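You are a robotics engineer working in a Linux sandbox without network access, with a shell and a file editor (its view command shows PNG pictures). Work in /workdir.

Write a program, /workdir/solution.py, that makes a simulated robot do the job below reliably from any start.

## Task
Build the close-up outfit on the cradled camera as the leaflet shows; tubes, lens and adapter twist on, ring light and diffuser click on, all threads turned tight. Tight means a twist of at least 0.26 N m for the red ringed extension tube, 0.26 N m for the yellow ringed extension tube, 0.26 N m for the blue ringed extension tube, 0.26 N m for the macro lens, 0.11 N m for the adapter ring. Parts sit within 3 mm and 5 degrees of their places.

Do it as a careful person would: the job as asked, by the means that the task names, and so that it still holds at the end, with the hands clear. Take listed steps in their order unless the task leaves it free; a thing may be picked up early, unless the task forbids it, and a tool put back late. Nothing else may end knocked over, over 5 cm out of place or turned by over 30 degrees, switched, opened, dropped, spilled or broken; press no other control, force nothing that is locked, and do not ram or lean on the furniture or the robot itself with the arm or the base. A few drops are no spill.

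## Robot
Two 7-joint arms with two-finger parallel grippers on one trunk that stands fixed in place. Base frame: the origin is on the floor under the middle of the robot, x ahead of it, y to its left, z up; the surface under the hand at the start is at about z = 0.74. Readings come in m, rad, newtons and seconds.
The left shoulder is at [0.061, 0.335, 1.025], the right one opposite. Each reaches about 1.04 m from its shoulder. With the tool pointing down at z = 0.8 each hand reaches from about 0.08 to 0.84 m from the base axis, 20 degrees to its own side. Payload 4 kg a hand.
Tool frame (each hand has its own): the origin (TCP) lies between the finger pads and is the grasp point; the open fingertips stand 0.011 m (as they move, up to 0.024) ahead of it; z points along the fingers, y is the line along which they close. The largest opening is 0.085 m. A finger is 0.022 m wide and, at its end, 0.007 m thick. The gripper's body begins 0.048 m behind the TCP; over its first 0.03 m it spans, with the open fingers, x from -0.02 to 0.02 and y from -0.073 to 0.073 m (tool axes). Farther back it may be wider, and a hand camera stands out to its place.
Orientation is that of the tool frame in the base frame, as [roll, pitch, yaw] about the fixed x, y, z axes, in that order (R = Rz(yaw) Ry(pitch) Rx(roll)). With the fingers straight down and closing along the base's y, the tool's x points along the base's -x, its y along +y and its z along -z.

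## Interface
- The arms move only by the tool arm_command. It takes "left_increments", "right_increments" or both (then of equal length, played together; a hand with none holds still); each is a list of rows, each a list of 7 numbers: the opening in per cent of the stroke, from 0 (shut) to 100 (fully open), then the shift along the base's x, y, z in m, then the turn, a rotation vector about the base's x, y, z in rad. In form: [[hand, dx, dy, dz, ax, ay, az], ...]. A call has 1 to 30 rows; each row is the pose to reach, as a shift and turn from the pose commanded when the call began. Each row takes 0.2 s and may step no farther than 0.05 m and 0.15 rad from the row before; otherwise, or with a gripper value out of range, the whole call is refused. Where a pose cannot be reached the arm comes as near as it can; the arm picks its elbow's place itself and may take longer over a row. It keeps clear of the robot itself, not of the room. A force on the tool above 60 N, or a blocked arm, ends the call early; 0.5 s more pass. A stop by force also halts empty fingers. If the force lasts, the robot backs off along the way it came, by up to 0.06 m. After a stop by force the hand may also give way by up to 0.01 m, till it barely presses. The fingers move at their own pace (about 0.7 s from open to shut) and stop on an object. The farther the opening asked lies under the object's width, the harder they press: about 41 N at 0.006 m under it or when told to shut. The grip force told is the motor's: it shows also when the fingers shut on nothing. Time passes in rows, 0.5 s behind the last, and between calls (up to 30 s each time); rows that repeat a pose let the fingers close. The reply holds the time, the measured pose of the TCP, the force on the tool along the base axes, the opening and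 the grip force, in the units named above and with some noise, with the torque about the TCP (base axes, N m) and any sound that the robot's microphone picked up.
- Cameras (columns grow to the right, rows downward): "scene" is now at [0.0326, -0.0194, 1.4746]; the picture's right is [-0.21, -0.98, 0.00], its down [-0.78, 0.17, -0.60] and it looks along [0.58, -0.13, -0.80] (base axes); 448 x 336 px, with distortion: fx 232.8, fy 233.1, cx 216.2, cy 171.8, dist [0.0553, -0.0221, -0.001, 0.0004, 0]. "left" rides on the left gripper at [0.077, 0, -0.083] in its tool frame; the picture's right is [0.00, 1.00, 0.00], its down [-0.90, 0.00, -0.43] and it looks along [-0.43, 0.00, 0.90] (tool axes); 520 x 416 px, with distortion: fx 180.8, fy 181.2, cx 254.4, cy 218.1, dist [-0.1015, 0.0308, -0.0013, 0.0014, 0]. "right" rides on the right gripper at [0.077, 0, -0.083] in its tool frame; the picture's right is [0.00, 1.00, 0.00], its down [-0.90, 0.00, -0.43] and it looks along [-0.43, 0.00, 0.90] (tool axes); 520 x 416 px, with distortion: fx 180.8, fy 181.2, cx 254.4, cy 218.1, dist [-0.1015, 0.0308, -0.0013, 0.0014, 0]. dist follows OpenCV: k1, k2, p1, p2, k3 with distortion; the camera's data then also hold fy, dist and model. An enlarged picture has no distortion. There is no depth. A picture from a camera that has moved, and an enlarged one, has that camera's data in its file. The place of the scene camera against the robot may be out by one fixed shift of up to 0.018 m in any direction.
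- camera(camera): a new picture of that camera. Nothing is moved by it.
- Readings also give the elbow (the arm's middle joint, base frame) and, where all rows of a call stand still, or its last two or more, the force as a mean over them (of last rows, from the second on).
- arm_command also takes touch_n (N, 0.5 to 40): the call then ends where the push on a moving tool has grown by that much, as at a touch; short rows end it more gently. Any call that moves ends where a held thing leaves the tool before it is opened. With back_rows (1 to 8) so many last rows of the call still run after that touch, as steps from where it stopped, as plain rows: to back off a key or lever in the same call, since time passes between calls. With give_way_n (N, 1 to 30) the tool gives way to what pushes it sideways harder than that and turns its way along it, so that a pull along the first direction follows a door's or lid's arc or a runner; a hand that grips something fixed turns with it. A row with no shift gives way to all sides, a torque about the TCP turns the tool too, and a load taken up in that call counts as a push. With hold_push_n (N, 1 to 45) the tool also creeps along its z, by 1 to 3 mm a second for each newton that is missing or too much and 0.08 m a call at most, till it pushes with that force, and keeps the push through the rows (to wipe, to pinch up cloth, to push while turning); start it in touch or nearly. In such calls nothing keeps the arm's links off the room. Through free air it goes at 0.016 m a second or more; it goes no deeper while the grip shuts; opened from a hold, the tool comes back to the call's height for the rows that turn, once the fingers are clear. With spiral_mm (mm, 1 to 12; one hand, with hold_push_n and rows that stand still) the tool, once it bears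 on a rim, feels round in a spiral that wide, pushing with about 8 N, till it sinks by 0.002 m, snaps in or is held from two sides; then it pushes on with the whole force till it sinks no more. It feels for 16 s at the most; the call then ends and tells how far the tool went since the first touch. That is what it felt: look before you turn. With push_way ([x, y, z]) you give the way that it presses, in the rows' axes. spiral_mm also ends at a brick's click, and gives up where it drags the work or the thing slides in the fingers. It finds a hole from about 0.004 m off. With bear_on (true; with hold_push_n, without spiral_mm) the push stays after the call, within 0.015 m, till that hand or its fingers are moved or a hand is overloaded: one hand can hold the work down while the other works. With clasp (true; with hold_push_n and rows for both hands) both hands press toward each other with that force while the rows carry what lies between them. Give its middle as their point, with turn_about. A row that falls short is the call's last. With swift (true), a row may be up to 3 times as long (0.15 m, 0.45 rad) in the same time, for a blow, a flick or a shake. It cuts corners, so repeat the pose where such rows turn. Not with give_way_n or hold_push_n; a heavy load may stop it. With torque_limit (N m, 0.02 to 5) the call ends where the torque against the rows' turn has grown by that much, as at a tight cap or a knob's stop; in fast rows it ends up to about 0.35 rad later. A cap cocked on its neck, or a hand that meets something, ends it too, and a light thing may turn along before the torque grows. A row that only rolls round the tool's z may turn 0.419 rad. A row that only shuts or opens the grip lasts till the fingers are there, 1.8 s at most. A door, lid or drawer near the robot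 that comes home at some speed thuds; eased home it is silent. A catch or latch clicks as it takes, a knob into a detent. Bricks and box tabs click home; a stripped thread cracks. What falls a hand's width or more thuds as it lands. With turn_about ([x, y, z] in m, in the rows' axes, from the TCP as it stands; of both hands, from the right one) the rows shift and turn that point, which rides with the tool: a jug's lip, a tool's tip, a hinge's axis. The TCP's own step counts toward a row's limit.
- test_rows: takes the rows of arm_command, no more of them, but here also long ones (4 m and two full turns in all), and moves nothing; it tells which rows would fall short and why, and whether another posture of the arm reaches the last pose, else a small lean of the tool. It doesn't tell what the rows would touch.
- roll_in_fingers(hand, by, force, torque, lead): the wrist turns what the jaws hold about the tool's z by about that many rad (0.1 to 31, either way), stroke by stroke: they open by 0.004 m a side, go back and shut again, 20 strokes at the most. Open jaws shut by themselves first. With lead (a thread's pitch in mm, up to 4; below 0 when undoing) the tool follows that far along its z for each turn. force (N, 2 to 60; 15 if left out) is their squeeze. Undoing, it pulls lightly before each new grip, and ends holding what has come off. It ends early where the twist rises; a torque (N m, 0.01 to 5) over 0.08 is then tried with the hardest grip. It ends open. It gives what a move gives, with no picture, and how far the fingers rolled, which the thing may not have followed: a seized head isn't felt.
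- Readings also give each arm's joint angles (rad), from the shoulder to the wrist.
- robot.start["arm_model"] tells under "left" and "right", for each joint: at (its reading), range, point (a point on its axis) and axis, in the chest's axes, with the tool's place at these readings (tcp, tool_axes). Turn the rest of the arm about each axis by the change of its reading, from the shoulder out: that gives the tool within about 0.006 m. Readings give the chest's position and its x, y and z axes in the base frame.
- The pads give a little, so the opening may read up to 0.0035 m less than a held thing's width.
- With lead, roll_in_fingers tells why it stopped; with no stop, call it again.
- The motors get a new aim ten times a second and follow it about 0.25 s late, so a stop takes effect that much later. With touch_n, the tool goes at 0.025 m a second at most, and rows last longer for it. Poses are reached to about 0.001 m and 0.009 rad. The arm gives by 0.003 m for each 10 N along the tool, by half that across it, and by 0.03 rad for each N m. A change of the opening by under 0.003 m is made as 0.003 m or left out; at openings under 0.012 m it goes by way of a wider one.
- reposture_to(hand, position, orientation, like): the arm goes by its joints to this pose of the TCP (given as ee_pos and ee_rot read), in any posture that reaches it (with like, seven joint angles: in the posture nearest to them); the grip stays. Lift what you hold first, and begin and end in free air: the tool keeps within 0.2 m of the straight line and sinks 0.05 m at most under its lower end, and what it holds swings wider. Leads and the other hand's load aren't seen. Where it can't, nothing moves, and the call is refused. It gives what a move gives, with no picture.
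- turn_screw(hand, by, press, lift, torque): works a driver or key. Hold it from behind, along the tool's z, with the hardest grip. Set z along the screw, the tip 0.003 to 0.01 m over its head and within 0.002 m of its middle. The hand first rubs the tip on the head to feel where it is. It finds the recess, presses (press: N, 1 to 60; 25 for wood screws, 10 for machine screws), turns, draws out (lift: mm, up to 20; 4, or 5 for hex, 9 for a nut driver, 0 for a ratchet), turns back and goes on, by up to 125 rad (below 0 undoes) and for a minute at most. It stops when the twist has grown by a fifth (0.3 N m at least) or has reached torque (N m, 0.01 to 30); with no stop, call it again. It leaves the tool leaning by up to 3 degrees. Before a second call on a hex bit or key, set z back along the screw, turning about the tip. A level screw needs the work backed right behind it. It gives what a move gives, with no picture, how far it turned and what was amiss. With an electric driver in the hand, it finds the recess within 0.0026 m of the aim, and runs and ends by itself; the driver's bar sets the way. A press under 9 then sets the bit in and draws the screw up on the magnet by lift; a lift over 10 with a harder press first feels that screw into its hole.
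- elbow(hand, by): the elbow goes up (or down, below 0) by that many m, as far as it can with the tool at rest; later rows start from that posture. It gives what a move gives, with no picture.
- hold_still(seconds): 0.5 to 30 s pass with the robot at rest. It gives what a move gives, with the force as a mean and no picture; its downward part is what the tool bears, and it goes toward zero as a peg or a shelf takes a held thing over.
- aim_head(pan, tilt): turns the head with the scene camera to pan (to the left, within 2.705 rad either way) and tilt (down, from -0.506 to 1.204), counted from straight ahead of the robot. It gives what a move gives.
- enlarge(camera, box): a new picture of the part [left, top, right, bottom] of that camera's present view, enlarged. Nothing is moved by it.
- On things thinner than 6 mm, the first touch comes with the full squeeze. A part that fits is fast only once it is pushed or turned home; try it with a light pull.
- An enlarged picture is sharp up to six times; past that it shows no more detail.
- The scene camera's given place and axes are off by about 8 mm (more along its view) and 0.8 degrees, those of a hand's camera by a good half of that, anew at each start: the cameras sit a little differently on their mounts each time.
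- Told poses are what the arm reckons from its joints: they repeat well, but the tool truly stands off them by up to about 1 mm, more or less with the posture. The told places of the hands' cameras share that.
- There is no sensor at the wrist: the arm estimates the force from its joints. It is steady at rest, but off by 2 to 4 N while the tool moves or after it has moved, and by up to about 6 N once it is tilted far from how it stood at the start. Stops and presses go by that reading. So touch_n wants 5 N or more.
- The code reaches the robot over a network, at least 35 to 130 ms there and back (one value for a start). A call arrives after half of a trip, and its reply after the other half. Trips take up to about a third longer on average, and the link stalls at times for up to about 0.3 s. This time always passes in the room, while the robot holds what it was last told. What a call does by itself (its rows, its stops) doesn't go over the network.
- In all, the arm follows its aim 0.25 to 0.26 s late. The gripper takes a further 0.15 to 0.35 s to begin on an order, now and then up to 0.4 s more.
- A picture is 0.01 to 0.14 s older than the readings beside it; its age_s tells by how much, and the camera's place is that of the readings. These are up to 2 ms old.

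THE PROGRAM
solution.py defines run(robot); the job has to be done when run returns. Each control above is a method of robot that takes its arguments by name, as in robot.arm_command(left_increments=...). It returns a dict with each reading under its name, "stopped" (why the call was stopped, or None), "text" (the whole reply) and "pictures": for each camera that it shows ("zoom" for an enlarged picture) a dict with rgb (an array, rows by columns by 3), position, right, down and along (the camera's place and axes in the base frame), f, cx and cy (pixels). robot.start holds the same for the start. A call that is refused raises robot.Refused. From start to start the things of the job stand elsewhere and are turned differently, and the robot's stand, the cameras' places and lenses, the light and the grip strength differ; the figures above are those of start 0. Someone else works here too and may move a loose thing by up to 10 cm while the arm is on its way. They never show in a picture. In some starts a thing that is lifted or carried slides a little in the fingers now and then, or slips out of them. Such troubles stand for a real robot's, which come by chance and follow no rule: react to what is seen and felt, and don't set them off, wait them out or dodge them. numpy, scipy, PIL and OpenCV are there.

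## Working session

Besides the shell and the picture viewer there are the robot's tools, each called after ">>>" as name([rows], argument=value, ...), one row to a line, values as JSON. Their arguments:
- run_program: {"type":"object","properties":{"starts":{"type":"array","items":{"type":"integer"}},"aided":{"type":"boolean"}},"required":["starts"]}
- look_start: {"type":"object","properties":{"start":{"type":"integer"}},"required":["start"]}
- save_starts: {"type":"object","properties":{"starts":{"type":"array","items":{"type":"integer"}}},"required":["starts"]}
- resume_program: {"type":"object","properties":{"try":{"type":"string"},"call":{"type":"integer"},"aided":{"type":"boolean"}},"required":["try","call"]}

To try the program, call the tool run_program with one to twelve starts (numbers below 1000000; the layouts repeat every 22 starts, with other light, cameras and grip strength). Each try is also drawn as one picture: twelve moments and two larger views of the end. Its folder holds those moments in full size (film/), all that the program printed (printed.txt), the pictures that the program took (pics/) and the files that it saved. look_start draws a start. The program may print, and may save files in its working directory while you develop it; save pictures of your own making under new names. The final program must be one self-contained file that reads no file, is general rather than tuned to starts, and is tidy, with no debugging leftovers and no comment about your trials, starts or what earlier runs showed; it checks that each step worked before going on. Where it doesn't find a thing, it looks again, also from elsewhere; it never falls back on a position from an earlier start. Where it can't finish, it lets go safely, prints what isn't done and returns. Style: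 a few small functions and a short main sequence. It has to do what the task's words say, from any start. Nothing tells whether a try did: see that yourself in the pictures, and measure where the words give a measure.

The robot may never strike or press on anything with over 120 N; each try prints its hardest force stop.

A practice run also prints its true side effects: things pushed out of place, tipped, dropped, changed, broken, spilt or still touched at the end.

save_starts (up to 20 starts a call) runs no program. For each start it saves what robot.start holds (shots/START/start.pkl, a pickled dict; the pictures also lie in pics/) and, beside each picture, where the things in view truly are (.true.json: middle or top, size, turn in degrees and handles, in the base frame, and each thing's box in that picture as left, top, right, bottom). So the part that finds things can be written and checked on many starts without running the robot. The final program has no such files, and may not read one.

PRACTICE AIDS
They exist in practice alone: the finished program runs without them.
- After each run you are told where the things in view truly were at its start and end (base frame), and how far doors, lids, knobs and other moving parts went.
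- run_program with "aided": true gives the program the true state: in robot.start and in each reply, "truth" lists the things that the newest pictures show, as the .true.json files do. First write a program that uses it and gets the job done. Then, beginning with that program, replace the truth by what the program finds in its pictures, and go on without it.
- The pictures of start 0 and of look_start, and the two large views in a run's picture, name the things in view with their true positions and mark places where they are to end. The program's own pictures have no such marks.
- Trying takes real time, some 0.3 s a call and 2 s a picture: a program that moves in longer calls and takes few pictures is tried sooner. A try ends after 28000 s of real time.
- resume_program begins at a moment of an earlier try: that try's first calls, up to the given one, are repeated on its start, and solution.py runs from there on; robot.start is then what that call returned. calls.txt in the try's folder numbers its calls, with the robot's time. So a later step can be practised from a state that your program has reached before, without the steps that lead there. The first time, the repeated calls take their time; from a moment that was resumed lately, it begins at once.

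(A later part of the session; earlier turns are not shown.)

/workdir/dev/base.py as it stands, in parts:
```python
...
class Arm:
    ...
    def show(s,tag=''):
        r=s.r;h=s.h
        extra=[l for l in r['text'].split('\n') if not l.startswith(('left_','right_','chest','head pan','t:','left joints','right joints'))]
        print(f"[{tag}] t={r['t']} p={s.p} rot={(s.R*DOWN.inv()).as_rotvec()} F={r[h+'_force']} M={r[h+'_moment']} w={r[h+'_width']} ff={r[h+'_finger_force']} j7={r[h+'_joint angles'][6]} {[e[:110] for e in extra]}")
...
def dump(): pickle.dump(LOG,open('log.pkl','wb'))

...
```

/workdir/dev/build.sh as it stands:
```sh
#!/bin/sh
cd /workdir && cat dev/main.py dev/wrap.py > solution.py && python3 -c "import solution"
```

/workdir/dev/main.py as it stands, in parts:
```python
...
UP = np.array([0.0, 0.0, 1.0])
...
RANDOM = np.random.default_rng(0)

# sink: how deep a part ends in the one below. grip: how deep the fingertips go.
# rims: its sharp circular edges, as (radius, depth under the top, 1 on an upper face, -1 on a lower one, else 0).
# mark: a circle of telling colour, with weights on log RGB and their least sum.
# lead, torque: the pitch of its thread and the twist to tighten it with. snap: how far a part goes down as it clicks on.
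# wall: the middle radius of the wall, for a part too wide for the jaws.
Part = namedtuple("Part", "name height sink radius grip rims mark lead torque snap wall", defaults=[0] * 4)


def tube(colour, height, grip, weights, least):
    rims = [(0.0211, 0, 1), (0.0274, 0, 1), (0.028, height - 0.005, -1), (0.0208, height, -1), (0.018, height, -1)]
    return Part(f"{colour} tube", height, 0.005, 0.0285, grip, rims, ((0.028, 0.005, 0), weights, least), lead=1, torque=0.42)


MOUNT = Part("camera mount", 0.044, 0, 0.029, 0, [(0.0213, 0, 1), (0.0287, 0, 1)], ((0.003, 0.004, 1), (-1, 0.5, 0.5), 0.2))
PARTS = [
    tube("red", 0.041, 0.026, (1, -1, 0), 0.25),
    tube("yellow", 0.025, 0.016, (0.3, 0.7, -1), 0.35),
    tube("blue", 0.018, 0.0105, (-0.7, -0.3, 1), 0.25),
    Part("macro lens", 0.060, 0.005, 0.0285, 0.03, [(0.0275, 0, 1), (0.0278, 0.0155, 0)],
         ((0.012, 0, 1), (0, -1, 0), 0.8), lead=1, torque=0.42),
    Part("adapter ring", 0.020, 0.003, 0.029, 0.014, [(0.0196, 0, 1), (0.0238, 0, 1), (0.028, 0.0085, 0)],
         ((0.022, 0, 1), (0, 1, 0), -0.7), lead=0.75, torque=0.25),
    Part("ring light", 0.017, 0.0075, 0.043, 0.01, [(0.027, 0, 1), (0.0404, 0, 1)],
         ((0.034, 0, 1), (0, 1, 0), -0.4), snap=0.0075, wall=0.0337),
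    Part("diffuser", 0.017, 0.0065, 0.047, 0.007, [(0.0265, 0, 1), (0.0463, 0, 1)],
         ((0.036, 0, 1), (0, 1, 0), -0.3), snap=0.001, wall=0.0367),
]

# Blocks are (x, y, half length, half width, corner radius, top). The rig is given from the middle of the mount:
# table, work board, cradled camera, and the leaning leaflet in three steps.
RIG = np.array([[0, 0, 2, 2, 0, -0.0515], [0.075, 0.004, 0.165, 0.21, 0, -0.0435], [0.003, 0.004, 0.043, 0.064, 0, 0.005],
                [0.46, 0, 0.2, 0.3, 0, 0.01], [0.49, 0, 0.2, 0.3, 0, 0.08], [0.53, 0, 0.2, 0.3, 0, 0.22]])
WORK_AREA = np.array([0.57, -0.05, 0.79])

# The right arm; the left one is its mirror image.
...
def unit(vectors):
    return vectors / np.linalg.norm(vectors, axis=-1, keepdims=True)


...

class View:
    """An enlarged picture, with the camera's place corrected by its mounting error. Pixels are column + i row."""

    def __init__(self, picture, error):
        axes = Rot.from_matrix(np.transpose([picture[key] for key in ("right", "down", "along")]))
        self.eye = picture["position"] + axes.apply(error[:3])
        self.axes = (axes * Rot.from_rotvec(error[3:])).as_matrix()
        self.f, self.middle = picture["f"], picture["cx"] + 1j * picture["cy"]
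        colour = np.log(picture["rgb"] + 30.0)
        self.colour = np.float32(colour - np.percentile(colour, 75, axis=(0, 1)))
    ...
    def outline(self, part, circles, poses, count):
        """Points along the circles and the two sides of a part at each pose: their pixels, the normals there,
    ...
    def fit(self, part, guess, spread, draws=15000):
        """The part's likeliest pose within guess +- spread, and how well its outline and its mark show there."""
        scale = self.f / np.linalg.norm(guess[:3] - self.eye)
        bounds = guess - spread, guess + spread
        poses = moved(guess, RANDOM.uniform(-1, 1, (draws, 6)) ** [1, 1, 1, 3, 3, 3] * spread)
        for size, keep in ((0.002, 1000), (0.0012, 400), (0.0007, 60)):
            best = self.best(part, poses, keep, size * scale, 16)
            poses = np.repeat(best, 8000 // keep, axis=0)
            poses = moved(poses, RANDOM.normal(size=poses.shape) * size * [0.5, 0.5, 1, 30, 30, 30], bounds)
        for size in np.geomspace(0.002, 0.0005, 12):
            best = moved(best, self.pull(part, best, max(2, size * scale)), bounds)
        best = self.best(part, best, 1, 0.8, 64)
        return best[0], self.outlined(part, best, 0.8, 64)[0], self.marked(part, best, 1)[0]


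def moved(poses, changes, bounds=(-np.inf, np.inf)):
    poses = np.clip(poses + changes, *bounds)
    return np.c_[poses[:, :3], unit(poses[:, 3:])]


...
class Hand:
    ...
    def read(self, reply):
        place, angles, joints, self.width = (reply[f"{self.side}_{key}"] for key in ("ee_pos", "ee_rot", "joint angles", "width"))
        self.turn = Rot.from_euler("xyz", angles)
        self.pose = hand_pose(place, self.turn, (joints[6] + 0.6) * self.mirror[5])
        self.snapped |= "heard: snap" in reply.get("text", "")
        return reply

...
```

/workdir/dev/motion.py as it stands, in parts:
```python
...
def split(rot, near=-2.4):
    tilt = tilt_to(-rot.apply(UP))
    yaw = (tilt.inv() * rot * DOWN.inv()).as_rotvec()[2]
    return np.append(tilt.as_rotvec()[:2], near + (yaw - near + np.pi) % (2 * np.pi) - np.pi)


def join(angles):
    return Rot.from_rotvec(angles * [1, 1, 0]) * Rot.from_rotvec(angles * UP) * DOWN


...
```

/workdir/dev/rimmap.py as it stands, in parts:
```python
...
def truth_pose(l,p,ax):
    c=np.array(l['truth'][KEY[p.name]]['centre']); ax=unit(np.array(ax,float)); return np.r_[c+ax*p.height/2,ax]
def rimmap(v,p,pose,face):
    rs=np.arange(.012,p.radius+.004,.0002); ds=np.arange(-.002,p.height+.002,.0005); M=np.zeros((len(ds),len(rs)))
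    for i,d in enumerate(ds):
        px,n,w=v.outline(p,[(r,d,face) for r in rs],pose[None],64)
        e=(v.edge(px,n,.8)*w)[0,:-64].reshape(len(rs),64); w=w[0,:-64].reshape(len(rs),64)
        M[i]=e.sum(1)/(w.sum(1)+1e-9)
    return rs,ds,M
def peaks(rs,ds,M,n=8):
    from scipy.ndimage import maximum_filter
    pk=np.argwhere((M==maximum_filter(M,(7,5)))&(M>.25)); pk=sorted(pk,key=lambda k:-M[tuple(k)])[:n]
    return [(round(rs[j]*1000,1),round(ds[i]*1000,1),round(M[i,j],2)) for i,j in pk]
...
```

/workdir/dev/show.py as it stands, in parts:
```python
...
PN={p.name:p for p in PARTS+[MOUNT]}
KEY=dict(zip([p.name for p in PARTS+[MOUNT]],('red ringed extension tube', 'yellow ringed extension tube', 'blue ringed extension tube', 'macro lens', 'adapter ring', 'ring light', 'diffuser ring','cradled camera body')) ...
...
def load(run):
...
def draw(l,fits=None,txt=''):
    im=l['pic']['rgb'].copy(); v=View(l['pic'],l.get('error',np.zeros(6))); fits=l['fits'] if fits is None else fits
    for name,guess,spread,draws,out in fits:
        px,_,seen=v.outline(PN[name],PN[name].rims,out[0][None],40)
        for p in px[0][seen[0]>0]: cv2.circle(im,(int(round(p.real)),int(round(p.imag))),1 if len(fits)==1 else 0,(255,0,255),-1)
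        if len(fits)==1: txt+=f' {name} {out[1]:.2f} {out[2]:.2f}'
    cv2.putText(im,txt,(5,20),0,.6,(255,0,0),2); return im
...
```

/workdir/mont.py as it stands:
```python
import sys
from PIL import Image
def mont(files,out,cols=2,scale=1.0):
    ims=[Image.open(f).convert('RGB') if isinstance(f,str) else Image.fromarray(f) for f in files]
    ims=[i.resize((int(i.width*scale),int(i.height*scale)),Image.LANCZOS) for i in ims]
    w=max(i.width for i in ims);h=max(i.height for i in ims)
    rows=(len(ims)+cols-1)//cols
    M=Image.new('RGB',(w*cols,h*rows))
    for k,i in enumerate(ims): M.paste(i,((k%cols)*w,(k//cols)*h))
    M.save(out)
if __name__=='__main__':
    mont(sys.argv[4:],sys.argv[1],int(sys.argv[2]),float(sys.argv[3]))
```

```bash
cd /workdir; cat > /tmp/l.py <<'EOF'
import sys; sys.path.insert(0,'/workdir/dev')
from rimmap import *
np.set_printoptions(legacy='1.25')
R={'macro lens':[(.027,.055,-1),(.0205,.058,-1),(.0167,.06,-1)],'adapter ring':[(.0282,.0165,-1),(.0196,.02,-1)],'ring light':[(.043,.017,-1),(.0245,.017,-1)],'diffuser':[(.047,.017,-1),(.0435,.017,-1)]}
Ms={n:[] for n in R}; ims=[]
for run in '021_start1','021_start4','021_start8':
    L=load(run)
    for i,l in enumerate(L):
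        if l['fits'] or l['pic']['f']<400: continue
        v=View(l['pic'],l['error'])
        for name in R:
            t=l['truth'].get(KEY[name])
            if not t or t['tilt']<170: continue
            c=(np.array(t['centre'])-v.eye)@v.axes
            if np.hypot(*(v.f*c[:2]/c[2]+[v.middle.real-260,v.middle.imag-208]))>25 or c[2]>.25: continue
            p=PN[name]; p=p._replace(rims=R[name],mark=(p.mark[0],(0,0,0),-1)); g=truth_pose(l,p,[0,0,-1])
            pose,q,m=v.fit(p,g,np.array([.004,.004,.0003,.005,.005,.005])); rs,ds,M=rimmap(v,p,pose,-1); Ms[name].append((rs,ds,M))
            print(run,name,i,(pose-g)[:3]*1000,round(q,2)); PN[name]=p
            if len(Ms[name])<4: ims.append(draw(l,[(name,g,0,0,(pose,q,m))],str(i)))
for n in R: print(n,peaks(*Ms[n][0][:2],np.mean([m[2] for m in Ms[n]],0)))
mont(ims,'/workdir/pics/a.png',4,.7)
EOF
python3 /tmp/l.py | grep -v ^021
```

```text
macro lens [(20.4, 60.0, 0.59), (16.4, 61.5, 0.58), (27.2, 55.0, 0.57), (26.2, 56.5, 0.44), (19.2, 57.5, 0.38), (19.0, 61.5, 0.36), (17.8, 59.5, 0.34), (20.0, 56.5, 0.32)]
adapter ring [(19.6, 21.0, 0.62), (28.0, 17.0, 0.44), (22.8, 16.0, 0.33), (19.6, 1.5, 0.32), (28.6, 9.0, 0.31), (22.8, 20.5, 0.31), (21.8, 17.5, 0.28), (23.8, 19.0, 0.25)]
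ring light [(43.2, 14.5, 0.68), (25.4, 15.5, 0.57), (25.2, -1.5, 0.35), (20.8, 5.0, 0.29), (22.2, 3.0, 0.26), (46.4, 10.5, 0.26)]
diffuser [(26.8, 9.5, 0.62), (43.6, 16.5, 0.54), (46.8, 16.5, 0.51), (47.0, 0.5, 0.34), (42.4, 11.0, 0.29), (46.2, 13.0, 0.27), (43.6, 9.5, 0.27), (44.6, 8.0, 0.27)]
```

View /workdir/pics/a.png

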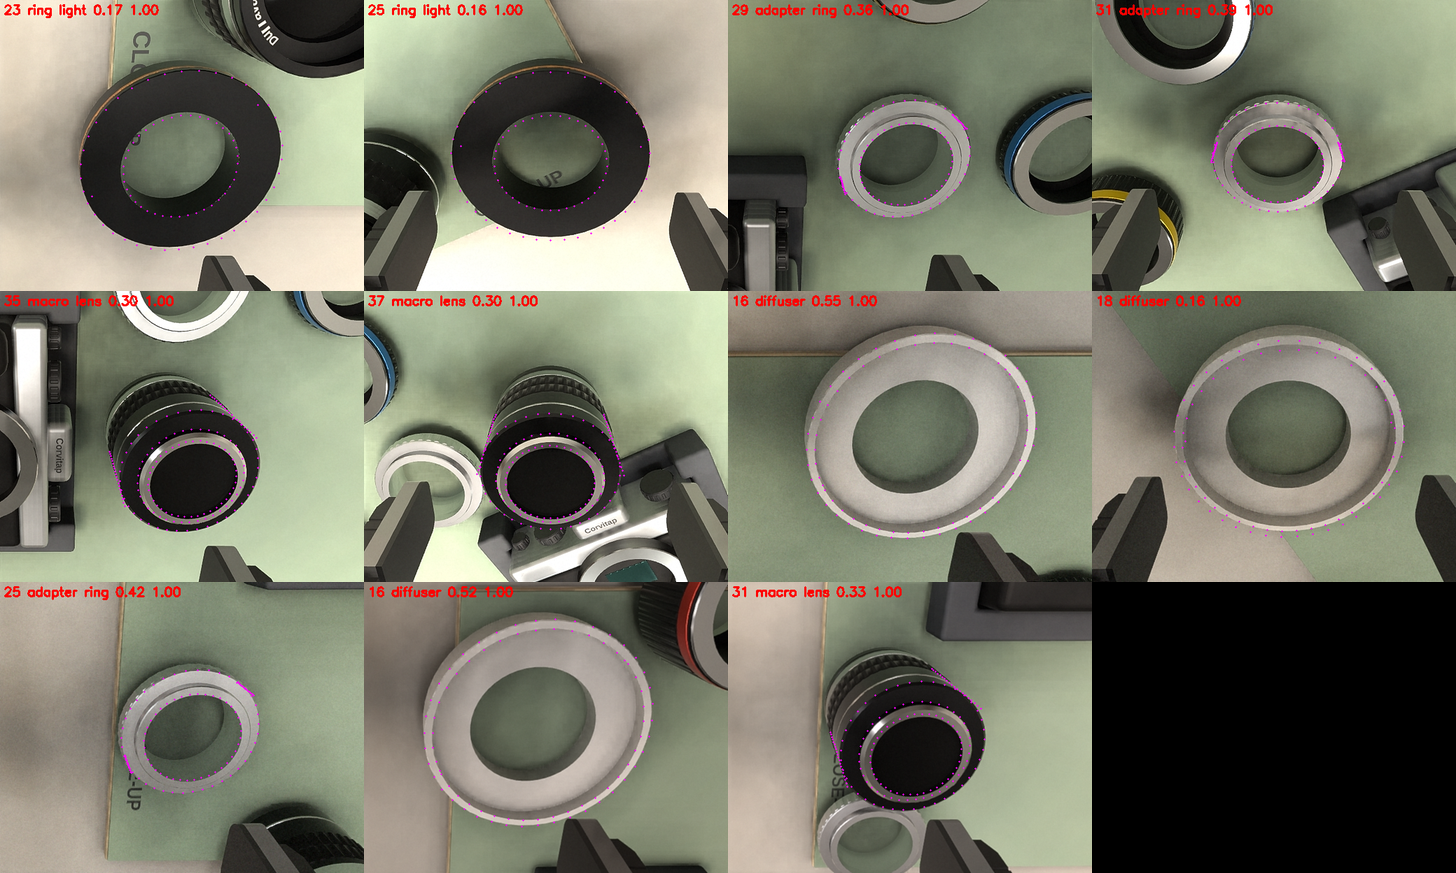

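```bash
cd /workdir; python3 - <<'EOF'
s=open('dev/main.py').read()
def rep(a,b):
    global s
    assert s.count(a)==1,(s.count(a),a)
    s=s.replace(a,b)
a=s.index('# sink: how deep'); b=s.index('# Blocks are')
s=s[:a]+'''# sink: how deep a part ends in the one below. grip: how deep the fingertips go.
# rims, underside: its sharp circular edges, as (radius, depth under the top, 1 on an upper face, -1 on a lower one, else 0).
# mark: a circle and its telling colour, as weights on log RGB and their least sum. shade: the colour of its body.
# lead, torque: the pitch of its thread and the twist to tighten it with. snap: how far a part goes down as it clicks on.
# wall: the middle radius of the wall, for a part too wide for the jaws.
Part = namedtuple("Part", "name height sink radius grip rims mark underside shade lead torque snap wall", defaults=[0] * 6)
DARK, LIGHT = ((0, -1, 0), 0.8), ((0, 1, 0), -0.7)


def bayonet(height, radius):
    return [(radius, height - 0.006, -1), (0.0204, height - 0.0015, -1), (0.0166, height, -1)]


def tube(colour, height, grip, weights, least):
    return Part(f"{colour} tube", height, 0.005, 0.0285, grip, [(0.0211, 0, 1), (0.0274, 0, 1)], ((0.028, 0.005, 0), weights, least),
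                bayonet(height, 0.0283), DARK, lead=1, torque=0.42)


MOUNT = Part("camera mount", 0.044, 0, 0.029, 0, [(0.0213, 0, 1), (0.0287, 0, 1)], ((0.003, 0.004, 1), (-1, 0.5, 0.5), 0.2))
PARTS = [
    tube("red", 0.041, 0.026, (1, -1, 0), 0.25),
    tube("yellow", 0.025, 0.016, (0.3, 0.7, -1), 0.35),
    tube("blue", 0.018, 0.0105, (-0.7, -0.3, 1), 0.25),
    Part("macro lens", 0.060, 0.005, 0.0285, 0.03, [(0.0275, 0, 1), (0.0278, 0.0155, 0)], ((0.012, 0, 1), *DARK),
         bayonet(0.060, 0.0272), DARK, lead=1, torque=0.42),
    Part("adapter ring", 0.020, 0.003, 0.029, 0.014, [(0.0196, 0, 1), (0.0238, 0, 1), (0.028, 0.0085, 0)], ((0.022, 0, 1), *LIGHT),
         [(0.0196, 0.02, -1), (0.028, 0.016, -1)], LIGHT, lead=0.75, torque=0.25),
    Part("ring light", 0.017, 0.0075, 0.043, 0.01, [(0.027, 0, 1), (0.0404, 0, 1)], ((0.034, 0, 1), (0, 1, 0), -0.4),
         [(0.0253, 0.016, -1), (0.0431, 0.0155, -1)], DARK, snap=0.0075, wall=0.0337),
    Part("diffuser", 0.017, 0.0065, 0.047, 0.007, [(0.0265, 0, 1), (0.0463, 0, 1)], ((0.036, 0, 1), (0, 1, 0), -0.3),
         [(0.0268, 0.0098, -1), (0.0436, 0.0167, -1), (0.0468, 0.0167, -1)], LIGHT, snap=0.001, wall=0.0367),
]

'''+s[b:]
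rep('''class View:
''','''def showing(part, axis):
    """The part with the rims and the mark that show from above when its axis points this way."""
    body = (0.85 * part.radius, part.height - part.sink, -1), *(part.shade or ())
    if axis[2] < -0.7:
        return part._replace(rims=part.underside, mark=body)
    if axis[2] < 0.7:
        return part._replace(rims=part.rims + part.underside, mark=body if part.mark[0][2] else part.mark)
    return part


class View:
''')
rep('''        """The part's likeliest pose within guess +- spread, and how well its outline and its mark show there."""
        scale = self.f / np.linalg.norm(guess[:3] - self.eye)
        bounds = guess - spread, guess + spread
        poses = moved(guess, RANDOM''','''        """The part's likeliest pose within spread of a guess, or of several, and how well its outline and mark show there."""
        guesses = np.resize(guess, (draws, 6))
        part, scale = showing(part, guesses[0, 3:]), self.f / np.linalg.norm(guesses[0, :3] - self.eye)
        bounds = guesses.min(axis=0) - spread, guesses.max(axis=0) + spread
        poses = moved(guesses, RANDOM''')
open('dev/main.py','w').write(s)
s=open('dev/show.py').read()
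rep("px,_,seen=v.outline(PN[name],PN[name].rims,","px,_,seen=v.outline(PN[name],showing(PN[name],out[0][3:]).rims,")
open('dev/show.py','w').write(s)
EOF
cat > dev/fallen.py <<'EOF'
import sys,time,collections,glob,os,re
sys.path.insert(0,'/workdir/dev')
from show import *
from multiprocessing import Pool
W=np.arange(16)*np.pi/8
def ways(p,spot):
    return dict(up=np.r_[spot+UP*p.height,UP],inv=np.r_[spot,-UP],side=np.c_[np.tile(spot+UP*p.radius,(16,1)),np.cos(W),np.sin(W),0*W])
def kind(t): return 'up' if t<45 else 'inv' if t>135 else 'side'
def job(run):
    L=load(run); R=[]
    for i,l in enumerate(L):
        if l['fits'] or l['pic']['f']<400: continue
        v=View(l['pic'],l['error'])
        for p in PARTS:
            t=l['truth'].get(KEY[p.name])
            if not t: continue
            c0=np.array(t['centre']); c=(c0-v.eye)@v.axes
            if np.hypot(*(v.f*c[:2]/c[2]+[v.middle.real-260,v.middle.imag-208]))>25 or c[2]>.25: continue
            out={}
            for k,g in ways(p,np.r_[c0[:2],.748]).items():
                pose,q,m=v.fit(p,g,np.array([.015+(k=='side')*p.height/2]*2+[.01,.45,.45,.45]),15000+45000*(k=='side'))
                out[k]=(q,m,(pose[:3]-pose[3:]*p.height/2-c0)*1000,np.degrees(np.arccos(pose[5]))-t['tilt'])
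            k=kind(t['tilt']); R.append(f"{p.name:13} {k:4} {run} {i:2} err {out[k][2]} {out[k][3]:.0f} | "+' '.join(f"{j}{'*' if j==k else ' '} {o[0]:.2f} {o[1]:.2f} " for j,o in out.items()))
    return R
if __name__=='__main__':
    cv2.setNumThreads(1); np.set_printoptions(precision=1)
    runs=[os.path.basename(r) for a in sys.argv[1:] for r in sorted(glob.glob(f'/workdir/runs/{a}*'))]
    with Pool(2) as P: print('\n'.join(sorted(sum(P.map(job,runs),[]))))
EOF
export OMP_NUM_THREADS=1 OPENBLAS_NUM_THREADS=1; time python3 dev/fallen.py 019 020 021
```

```text
adapter ring  inv  020_start21 39 err [-1.3  0.7  1.5] -1 | up  0.42 1.00  inv* 0.70 1.00  side  0.27 1.00 
adapter ring  inv  020_start21 40 err [ 1.  -0.2  0.5] -1 | up  0.36 1.00  inv* 0.62 1.00  side  0.25 1.00 
adapter ring  inv  020_start3 34 err [-1.   0.1  2.5] -0 | up  0.35 1.00  inv* 0.73 1.00  side  0.27 1.00 
adapter ring  inv  020_start3 35 err [ 1.3 -0.9  1.5] -0 | up  0.36 1.00  inv* 0.67 1.00  side  0.26 1.00 
adapter ring  inv  021_start1 29 err [-1.5  2.1  1.9] -1 | up  0.36 1.00  inv* 0.72 1.00  side  0.26 1.00 
adapter ring  inv  021_start1 31 err [0.4 0.1 1. ] -0 | up  0.37 1.00  inv* 0.61 1.00  side  0.25 1.00 
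adapter ring  inv  021_start4 25 err [-1.8  0.9  1.7] -0 | up  0.36 1.00  inv* 0.66 1.00  side  0.24 1.00 
adapter ring  inv  021_start4 27 err [ 0.7 -1.2  0.9] -0 | up  0.33 0.97  inv* 0.51 0.93  side  0.21 0.93 
adapter ring  inv  021_start8 25 err [-0.5  1.5  2.5] -1 | up  0.39 1.00  inv* 0.60 1.00  side  0.26 1.00 
adapter ring  inv  021_start8 26 err [ 1.6 -1.2  1.7] -1 | up  0.43 1.00  inv* 0.75 1.00  side  0.31 1.00 
adapter ring  inv  021_start8 27 err [ 1.7 -0.5  0.9] -1 | up  0.38 0.99  inv* 0.54 0.93  side  0.24 1.00 
adapter ring  side 019_start21 40 err [-0.3 -0.8 -1. ] -0 | up  0.22 0.99  inv  0.23 1.00  side* 0.37 1.00 
adapter ring  side 019_start21 41 err [  1.9 -29.   -5.5] 19 | up  0.09 0.98  inv  0.10 0.98  side* 0.38 1.00 
adapter ring  side 019_start3 31 err [-1.7  0.7  2. ] 3 | up  0.14 1.00  inv  0.19 1.00  side* 0.34 1.00 
adapter ring  side 019_start3 32 err [3.3 0.4 9.1] 2 | up  0.12 0.96  inv  0.13 0.88  side* 0.34 0.99 
blue tube     inv  019_start21 30 err [-2.1  0.4  1. ] -0 | up  0.48 1.00  inv* 0.60 1.00  side  0.19 1.00 
blue tube     inv  019_start21 31 err [-0.5 -0.4  0.3] -0 | up  0.46 1.00  inv* 0.64 1.00  side  0.18 1.00 
blue tube     inv  019_start3 21 err [-1.4 -0.2  2.1] -0 | up  0.50 1.00  inv* 0.63 1.00  side  0.17 1.00 
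blue tube     inv  019_start3 22 err [ 0.9 -0.6  1.6] -0 | up  0.45 1.00  inv* 0.65 1.00  side  0.17 0.96 
blue tube     inv  020_start21 30 err [-0.7  0.   0.5] -0 | up  0.48 1.00  inv* 0.65 1.00  side  0.19 0.95 
blue tube     inv  020_start3 26 err [-1.   0.1  1.7] -0 | up  0.50 1.00  inv* 0.64 1.00  side  0.22 0.96 
diffuser      inv  021_start4 16 err [-0.2 -0.3 -0.1] -0 | up  0.51 1.00  inv* 0.75 1.00  side  0.13 1.00 
diffuser      inv  021_start4 18 err [-0.6 -0.3 -1.1] -0 | up  0.50 0.99  inv* 0.71 1.00  side  0.10 1.00 
diffuser      inv  021_start8 16 err [ 0.2  0.8 -0.3] -0 | up  0.51 1.00  inv* 0.75 1.00  side  0.16 1.00 
diffuser      inv  021_start8 17 err [-0.6  0.4 -0.7] -0 | up  0.51 1.00  inv* 0.76 1.00  side  0.16 1.00 
diffuser      inv  021_start8 18 err [-0.3  0.6 -0.8] -0 | up  0.48 0.93  inv* 0.69 1.00  side  0.13 0.93 
diffuser      up   019_start21 48 err [-0.1 -0.1  0. ] 0 | up* 0.75 1.00  inv  0.32 1.00  side  0.15 0.99 
diffuser      up   020_start21 48 err [-0.9  0.1 -0.1] 0 | up* 0.76 1.00  inv  0.35 1.00  side  0.13 1.00 
diffuser      up   020_start21 49 err [ 0.3 -0.5 -0.7] 0 | up* 0.74 1.00  inv  0.30 1.00  side  0.09 0.94 
diffuser      up   020_start3 44 err [-0.9 -0.3  1.2] 1 | up* 0.76 1.00  inv  0.33 1.00  side  0.14 1.00 
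diffuser      up   020_start3 45 err [ 0.5 -1.   0.4] 0 | up* 0.73 1.00  inv  0.30 1.00  side  0.12 1.00 
macro lens    inv  020_start21 34 err [-1.3  0.6  0.8] -1 | up  0.47 1.00  inv* 0.67 0.92  side  0.26 0.88 
macro lens    inv  020_start21 35 err [ 1.4 -0.4  0.1] -0 | up  0.62 1.00  inv* 0.74 1.00  side  0.33 0.88 
macro lens    inv  021_start1 35 err [-1.2  2.   2. ] -1 | up  0.52 1.00  inv* 0.75 1.00  side  0.42 0.92 
macro lens    inv  021_start1 37 err [ 1.5 -0.2  0.8] -0 | up  0.53 0.82  inv* 0.63 1.00  side  0.22 0.87 
macro lens    inv  021_start8 31 err [-0.7  2.2  2. ] -1 | up  0.63 0.81  inv* 0.74 1.00  side  0.36 0.84 
macro lens    inv  021_start8 32 err [ 1.2 -0.7  1.4] -1 | up  0.66 0.97  inv* 0.77 1.00  side  0.22 0.95 
macro lens    inv  021_start8 33 err [1.4 0.1 0.6] -1 | up  0.64 1.00  inv* 0.72 1.00  side  0.43 0.44 
macro lens    side 019_start21 35 err [-0.6 -0.9 -2.1] 1 | up  0.25 1.00  inv  0.19 0.75  side* 0.36 0.99 
macro lens    side 019_start21 36 err [ 0.1 -5.6 -2.1] 12 | up  0.18 1.00  inv  0.16 0.81  side* 0.25 1.00 
macro lens    side 019_start3 26 err [ 1.5 -3.2 -4. ] 3 | up  0.19 1.00  inv  0.14 0.88  side* 0.43 0.49 
macro lens    side 019_start3 27 err [-1.7 -7.4  0.2] 4 | up  0.18 1.00  inv  0.15 0.80  side* 0.34 0.75 
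red tube      inv  020_start21 20 err [-1.4  0.7  0.3] -0 | up  0.26 1.00  inv* 0.64 1.00  side  0.18 1.00 
red tube      inv  020_start21 21 err [ 0.5 -0.1 -0.4] -0 | up  0.23 1.00  inv* 0.63 1.00  side  0.22 0.95 
red tube      inv  020_start3 16 err [-0.5  0.3  2. ] -0 | up  0.23 1.00  inv* 0.61 1.00  side  0.19 1.00 
red tube      inv  020_start3 17 err [ 1.  -0.6  1.1] -1 | up  0.22 1.00  inv* 0.63 1.00  side  0.18 1.00 
red tube      side 019_start21 20 err [ 0.6 -2.4 -8. ] -1 | up  0.15 1.00  inv  0.23 0.69  side* 0.45 1.00 
red tube      side 019_start21 21 err [-1.5 -0.4 -2.5] 0 | up  0.21 1.00  inv  0.23 0.81  side* 0.41 1.00 
red tube      up   019_start3 14 err [-1.   0.6  2.3] 0 | up* 0.63 1.00  inv  0.16 0.85  side  0.42 0.34 
red tube      up   019_start3 15 err [ 1.4 -0.4  2. ] 1 | up* 0.61 1.00  inv  0.22 0.76  side  0.28 0.79 
ring light    inv  020_start21 44 err [ 0.3 -1.7 -2.5] -0 | up  0.24 0.00  inv* 0.73 1.00  side  0.21 1.00 
ring light    inv  020_start3 39 err [ 0.6 -1.5 -2.9] -0 | up  0.15 0.33  inv* 0.33 1.00  side  0.21 1.00 
ring light    inv  020_start3 40 err [-0.6 -1.2 -2.9] -0 | up  0.24 0.00  inv* 0.28 1.00  side  0.15 1.00 
ring light    inv  021_start1 23 err [ 0.4 -0.2 -0.6] -0 | up  0.49 0.00  inv* 0.69 1.00  side  0.15 0.75 
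ring light    inv  021_start1 25 err [-0.6  1.1 -0.5] -0 | up  0.49 0.00  inv* 0.71 1.00  side  0.24 0.94 
ring light    side 019_start21 45 err [0.7 0.5 1.8] -0 | up  0.11 0.50  inv  0.09 0.72  side* 0.42 0.80 
yellow tube   inv  019_start21 25 err [-1.   0.4  1.1] -0 | up  0.31 0.99  inv* 0.64 1.00  side  0.20 1.00 
yellow tube   inv  019_start21 26 err [ 0.7 -0.2 -0.2] -0 | up  0.31 0.97  inv* 0.63 1.00  side  0.23 1.00 
yellow tube   inv  020_start21 25 err [-0.7  0.5  0.5] -0 | up  0.32 1.00  inv* 0.62 1.00  side  0.19 1.00 
yellow tube   inv  020_start21 26 err [ 0.7 -0.1 -0.2] -0 | up  0.34 0.98  inv* 0.62 1.00  side  0.18 1.00 
yellow tube   inv  020_start3 21 err [-1.3  0.1  2.2] -0 | up  0.32 1.00  inv* 0.64 1.00  side  0.25 0.98 
yellow tube   inv  020_start3 22 err [ 0.6 -0.9  1.5] -1 | up  0.33 1.00  inv* 0.65 1.00  side  0.27 0.92 
yellow tube   up   019_start3 17 err [-1.5  0.3  2.3] 0 | up* 0.58 1.00  inv  0.21 0.85  side  0.21 0.69 
real	0m46.620s
user	1m7.047s
sys	0m9.108s
```

```bash
cd /workdir; cat > /tmp/l.py <<'EOF'
import sys; sys.path.insert(0,'/workdir/dev')
from fallen import *
ims=[]
for run,name,i in [('019_start21','macro lens',35),('019_start21','macro lens',36),('019_start3','macro lens',26),('019_start3','macro lens',27),('019_start21','red tube',20),('019_start21','red tube',21),('019_start21','adapter ring',40),('019_start21','adapter ring',41)]:
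    l=load(run)[i]; v=View(l['pic'],l['error']); p=PN[name]; c0=np.array(l['truth'][KEY[name]]['centre'])
    o=v.fit(p,ways(p,np.r_[c0[:2],.748])['side'],np.array([.015+p.height/2]*2+[.008,.2,.2,.15]),120000)
    print(name,i,(o[0][:3]-o[0][3:]*p.height/2-c0)*1000,o[0][3:],o[1:])
    ims.append(draw(l,[(name,0,0,0,o)],str(i)))
mont(ims,'/workdir/pics/a.png',4,.8)
EOF
python3 /tmp/l.py
```

```text
macro lens 35 [-0.58 -0.9  -2.04] [ 0.11 -0.99 -0.02] (np.float32(0.36224604), np.float32(0.9900024))
macro lens 36 [-4.2   9.88 -4.96] [-0.11  0.99 -0.01] (np.float32(0.22344026), np.float32(1.0))
macro lens 26 [-2.13 -4.6   3.31] [0.21 0.98 0.01] (np.float32(0.35798827), np.float32(0.94281214))
macro lens 27 [-1.61 -7.39  0.23] [ 0.18  0.98 -0.07] (np.float32(0.3430443), np.float32(0.75))
red tube 20 [ 1.73 -3.57 -6.84] [-0.72 -0.69  0.02] (np.float32(0.43488404), np.float32(1.0))
red tube 21 [-1.5  -0.36 -2.47] [-0.72 -0.69 -0.  ] (np.float32(0.41016316), np.float32(1.0))
adapter ring 40 [-0.29 -0.72 -0.88] [-0.52  0.85  0.  ] (np.float32(0.37323394), np.float32(1.0))
adapter ring 41 [  4.92 -16.85  -6.78] [-0.47  0.88  0.12] (np.float32(0.292796), np.float32(0.99997157))
```

View /workdir/pics/a.png

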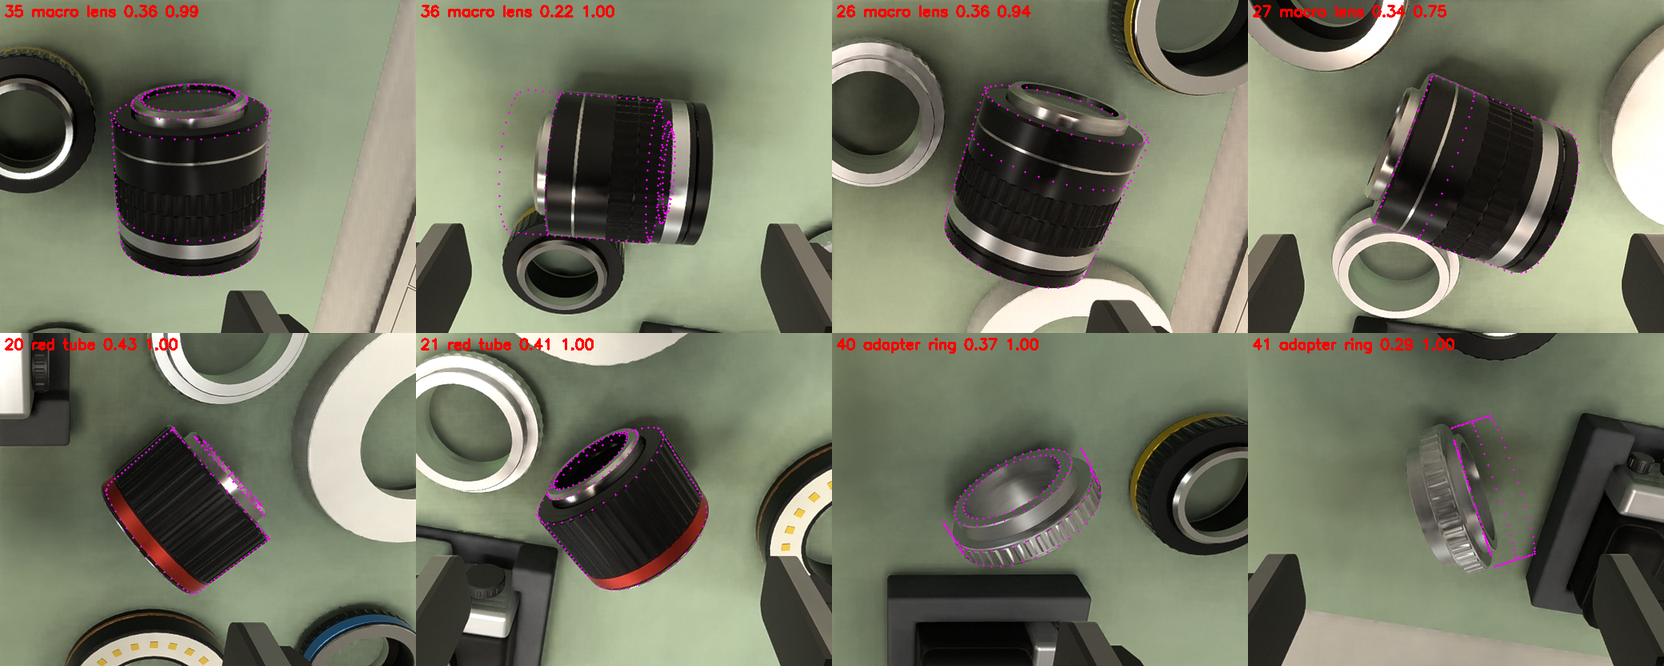

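```bash
cd /workdir; cat > /tmp/l.py <<'EOF'
import sys; sys.path.insert(0,'/workdir/dev')
from fallen import *
from rimmap import rimmap,peaks
np.set_printoptions(legacy='1.25')
for run,name,i,ax in [('019_start21','macro lens',35,[.11,-.99,0]),('019_start21','macro lens',36,[.11,-.99,0]),('019_start3','macro lens',26,[-.21,-.98,0]),('019_start3','macro lens',27,[-.21,-.98,0]),('019_start21','red tube',20,[-.72,-.69,0]),('019_start21','red tube',21,[-.72,-.69,0]),('019_start21','adapter ring',40,[-.52,.85,0]),('019_start21','adapter ring',41,[-.52,.85,0]),('019_start21','ring light',45,None)]:
    l=load(run)[i]; v=View(l['pic'],l['error']); p=PN[name]; t=l['truth'][KEY[name]]; c0=np.array(t['centre'])
    if ax is None: ax=v.fit(p,ways(p,np.r_[c0[:2],.748])['side'],np.array([.015]*2+[.008,.2,.2,.15]),60000)[0][3:]
    ax=unit(np.array(ax,float)); g=np.r_[c0+ax*p.height/2,ax]
    o=v.fit(p,g,np.array([.002,.002,.0005,.03,.03,.005]))
    rs,ds,M=rimmap(v,p,o[0],0); j=np.argmin(abs(rs-(p.radius-.0007)))
    prof=M[:,j]; pk=[k for k in range(1,len(ds)-1) if prof[k]>=prof[k-1] and prof[k]>prof[k+1] and prof[k]>.25]
    print(name,i,t['yaw'],(o[0]-g)[:3]*1000,round(o[1],2),[(round(ds[k]*1000,1),round(prof[k],2)) for k in pk])
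EOF
python3 /tmp/l.py
```

```text
macro lens 35 -174.0 [-0.81 -0.76 -0.5 ] 0.27 [(1.5, 0.61), (5.5, 0.43), (6.5, 0.29), (8.5, 0.7), (14.5, 0.62), (45.0, 0.71), (46.0, 0.76), (54.0, 0.36), (55.5, 0.58)]
macro lens 36 -174.0 [-1.06  0.29 -0.5 ] 0.21 [(0.0, 0.63), (4.5, 0.43), (5.5, 0.55), (7.5, 0.58), (13.5, 0.72), (44.0, 0.56), (45.0, 0.52), (54.0, 0.59)]
macro lens 26 167.0 [ 0.15 -0.92  0.27] 0.27 [(0.0, 0.64), (4.5, 0.48), (5.5, 0.44), (7.5, 0.7), (13.5, 0.61), (16.5, 0.26), (44.5, 0.47), (54.5, 0.39)]
macro lens 27 167.0 [-0.72 -2.    0.5 ] 0.15 [(2.0, 0.79), (6.5, 0.37), (7.5, 0.45), (9.5, 0.64), (15.5, 0.47), (18.5, 0.3), (46.5, 0.41), (47.5, 0.42), (55.5, 0.28), (56.5, 0.67), (60.5, 0.35)]
red tube 20 134.0 [ 0.33 -2.   -0.5 ] 0.31 [(0.5, 0.38), (1.5, 0.4), (7.0, 0.51), (35.5, 0.63), (39.0, 0.26), (40.5, 0.31)]
red tube 21 134.0 [-1.08 -0.45 -0.5 ] 0.21 [(2.0, 0.47), (8.0, 0.59), (36.0, 0.34), (39.5, 0.29)]
adapter ring 40 -148.0 [-0.41 -0.57 -0.36] 0.37 [(4.0, 0.28), (7.0, 0.54), (16.0, 0.26)]
adapter ring 41 -148.0 [2.   0.21 0.5 ] 0.2 [(7.5, 0.26)]
ring light 45 -149.0 [1.36 0.92 0.5 ] 0.32 [(0.0, 0.52), (3.5, 0.43), (5.5, 0.6), (16.0, 0.46)]
```

```bash
cd /workdir; python3 - <<'EOF'
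s=open('dev/main.py').read()
def rep(a,b):
    global s
    assert s.count(a)==1,(s.count(a),a)
    s=s.replace(a,b)
rep('''# mark: a circle''','''# bands: the depths of the edges that run round its wall.
# mark: a circle''')
rep('underside shade lead torque snap wall", defaults=[0] * 6)','underside bands shade lead torque snap wall", defaults=[0] * 7)')
rep("bayonet(height, 0.0283), DARK,","bayonet(height, 0.0283), [0.0073], DARK,")
rep("bayonet(0.060, 0.0272), DARK,","bayonet(0.060, 0.0272), [0.0078, 0.0138, 0.0445], DARK,")
rep("(0.028, 0.016, -1)], LIGHT,","(0.028, 0.016, -1)], [0.007], LIGHT,")
rep("(0.0431, 0.0155, -1)], DARK,","(0.0431, 0.0155, -1)], [0, 0.0055], DARK,")
rep("(0.0468, 0.0167, -1)], LIGHT,","(0.0468, 0.0167, -1)], [], LIGHT,")
rep('''        return part._replace(rims=part.rims + part.underside, mark''','''        rims = [rim for rim in part.rims if rim[2]] + part.underside + [(part.radius - 0.0005, depth, 0) for depth in part.bands]
        return part._replace(rims=rims, mark''')
rep('"macro lens", 0.060, 0.005, 0.0285,','"macro lens", 0.060, 0.005, 0.028,')
open('dev/main.py','w').write(s)
EOF
cat > dev/fsurvey.py <<'EOF'
import sys; sys.path.insert(0,'/workdir/dev')
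from fallen import *
def mount(run):
    l=[l for l in open(f'/workdir/runs/{run}/log.txt') if l.startswith('cal')][0]; return np.array(l.split('[')[-1].strip(' ]\n').split(),float)
def job(run):
    L=load(run); m=mount(run); R=[]; T=L[-1]['truth']
    tiles=[[x,y,-.046] for x in ((-.08,.18) if run<'021' else (-.04,.16)) for y in ((-.19,.19) if run<'021' else (-.15,.15))]
    for k,l in enumerate(L[-12:-4]):
        v=View(l['pic'],l['error']); tile=m+tiles[k%4]
        for p in PARTS:
            t=T[KEY[p.name]]; c0=np.array(t['centre'])
            if t['tilt']<45: continue
            inside=(abs(c0-tile)[:2]<[.13,.19]).all()
            for w,g in ways(p,tile).items():
                t0=time.time(); pose,q,mk=v.fit(p,g,np.array([.14,.2,.008,*((.45,.45,.2) if w!='side' else (.2,.2,.2))]),60000)
                c=pose[:3]-pose[3:]*p.height/2; d={n:np.hypot(*(c-T[KEY[n]]['centre'])[:2]) for n in KEY}; near=min(d,key=d.get)
                R.append((run,k,p.name,kind(t['tilt']),w,inside,near if d[near]<.03 else '-',d[p.name]*1000,q,mk,time.time()-t0))
    return R
if __name__=='__main__':
    cv2.setNumThreads(1)
    with Pool(2) as P: R=sum(P.map(job,sys.argv[1:]),[])
    pickle.dump(R,open('/tmp/fs.pkl','wb'))
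    for n in PN:
        for w in 'inv','side':
            r=[x for x in R if x[2]==n and x[3]==w==x[4] and x[5]]
            if r: print(n,w,'true:',' '.join(f'{x[8]*x[9]:.2f}' if x[7]<12 else f'(miss {x[7]:.0f})' for x in r))
        for w in 'up','inv','side':
            r=sorted([x for x in R if x[2]==n and x[4]==w and (x[6]!=n or x[3]!=w)],key=lambda x:-x[8]*x[9])
            if r: print('     ',w,'false:',' '.join(f'{x[8]*x[9]:.2f}{x[6][:4]}' for x in r[:6]),'| free:',' '.join([f'{x[8]*x[9]:.2f}' for x in r if x[6]=='-'][:4]),f'{np.mean([x[-1] for x in r]):.1f}s')
EOF
export OMP_NUM_THREADS=1 OPENBLAS_NUM_THREADS=1; python3 dev/fallen.py 019 | grep " side 0"; time python3 dev/fsurvey.py 019_start21 020_start21 020_start3 021_start1 021_start4 021_start8
```

```text
adapter ring  side 019_start21 40 err [-0.3 -0.7 -0.8] -0 | up  0.22 0.99  inv  0.23 1.00  side* 0.44 1.00 
adapter ring  side 019_start21 41 err [  2.3 -28.7  -4.6] 19 | up  0.09 0.98  inv  0.10 0.98  side* 0.38 1.00 
adapter ring  side 019_start3 31 err [-0.5 -0.4 -0.9] 3 | up  0.14 1.00  inv  0.19 1.00  side* 0.34 1.00 
adapter ring  side 019_start3 32 err [  2.7 -13.9  -7.5] 1 | up  0.12 0.96  inv  0.13 0.88  side* 0.48 1.00 
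macro lens    side 019_start21 35 err [-0.8 -0.7 -1.2] 1 | up  0.22 1.00  inv  0.18 0.88  side* 0.45 0.99 
macro lens    side 019_start21 36 err [-0.7  0.2 -0.9] 0 | up  0.18 1.00  inv  0.17 0.82  side* 0.38 0.85 
macro lens    side 019_start3 26 err [-0.2 -0.9  0.6] 0 | up  0.20 0.89  inv  0.16 0.81  side* 0.38 0.52 
macro lens    side 019_start3 27 err [ 0.7 -1.7  2.3] -0 | up  0.16 1.00  inv  0.15 0.81  side* 0.31 0.88 
red tube      side 019_start21 20 err [-1.  -0.7 -2.1] -1 | up  0.15 1.00  inv  0.23 0.69  side* 0.39 1.00 
red tube      side 019_start21 21 err [-1.1 -0.4 -1.7] 0 | up  0.21 1.00  inv  0.23 0.81  side* 0.41 1.00 
ring light    side 019_start21 45 err [1.8 0.9 2. ] -0 | up  0.11 0.50  inv  0.09 0.72  side* 0.41 0.80 
red tube inv true: 0.65 0.56 0.68 0.57
red tube side true: 0.46 0.45
      up false: 0.32red  0.32red  0.31red  0.27ring 0.23red  0.16red  | free: 0.00 0.00 0.00 0.00 0.5s
      inv false: 0.59yell 0.58yell 0.44macr 0.42blue 0.41yell 0.40yell | free: 0.02 0.01 0.00 0.00 0.6s
      side false: 0.32red  0.29red  0.28red  0.00- 0.00- 0.00- | free: 0.00 0.00 0.00 0.00 0.9s
yellow tube inv true: 0.65 0.54 0.72 0.53 0.63 0.55
      up false: 0.51yell 0.47yell 0.47yell 0.45yell 0.33yell 0.31- | free: 0.31 0.30 0.00 0.00 0.5s
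      inv false: 0.66blue 0.54blue 0.38red  0.37red  0.36red  0.26ring | free: 0.24 0.02 0.01 0.01 0.5s
      side false: 0.38ring 0.36yell 0.36ring 0.35yell 0.34ring 0.32yell | free: 0.00 0.00 0.00 0.00 0.8s
blue tube inv true: 0.54 0.66 (miss 90) (miss 79) (miss 90) (miss 91)
      up false: 0.48blue 0.26blue 0.19came 0.16came 0.16came 0.13came | free: 0.00 0.00 0.00 0.00 0.5s
      inv false: 0.61yell 0.52yell 0.46yell 0.46yell 0.46yell 0.45red  | free: 0.02 0.01 0.00 0.00 0.5s
      side false: 0.25- 0.24blue 0.00- 0.00red  0.00- 0.00- | free: 0.25 0.00 0.00 0.00 0.9s
macro lens inv true: (miss 74) 0.69 0.67 0.68 0.60 0.62 (miss 73) 0.63 0.68 0.20
macro lens side true: 0.40 0.64
      up false: 0.60macr 0.60macr 0.57macr 0.57macr 0.56macr 0.55macr | free: 0.36 0.34 0.07 0.07 0.5s
      inv false: 0.58red  0.57red  0.53red  0.52red  0.49red  0.48yell | free: 0.35 0.25 0.25 0.01 0.5s
      side false: 0.37came 0.35- 0.34came 0.34came 0.34came 0.34came | free: 0.35 0.34 0.33 0.32 1.0s
adapter ring inv true: 0.67 0.77 0.79 0.65 0.79 0.46 0.49 0.73 (miss 176) 0.73
adapter ring side true: (miss 50) (miss 103)
      up false: 0.58macr 0.58macr 0.57macr 0.56macr 0.55adap 0.55macr | free: 0.20 0.19 0.18 0.18 0.5s
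      inv false: 0.46blue 0.45blue 0.44blue 0.44came 0.43diff 0.41diff | free: 0.19 0.19 0.18 0.17 0.4s
      side false: 0.64- 0.62- 0.60- 0.60- 0.58- 0.58- | free: 0.64 0.62 0.60 0.60 0.8s
ring light inv true: 0.48 0.68 0.59 0.57 0.69 0.72 0.70 0.62 0.70 0.71 0.67 0.69
ring light side true: 0.35 0.46
      up false: 0.48diff 0.46diff 0.45diff 0.42diff 0.38diff 0.38diff | free: 0.13 0.12 0.12 0.11 0.5s
      inv false: 0.68blue 0.48blue 0.25- 0.20macr 0.20macr 0.20macr | free: 0.25 0.03 0.02 0.02 0.4s
      side false: 0.48- 0.48- 0.45- 0.44- 0.42- 0.41- | free: 0.48 0.48 0.45 0.44 0.9s
diffuser inv true: 0.71 0.65 0.73 0.69 0.67 0.61 0.71 0.64
      up false: 0.75diff 0.70diff 0.67diff 0.57diff 0.57diff 0.54diff | free: 0.12 0.4s
      inv false: 0.20red  0.20adap 0.19adap 0.19yell 0.19yell 0.19red  | free: 0.10 0.5s
      side false: 0.62- 0.60- 0.59- 0.59- 0.58- 0.57- | free: 0.62 0.60 0.59 0.59 0.7s
real	3m52.801s
user	5m25.968s
sys	0m47.880s
```

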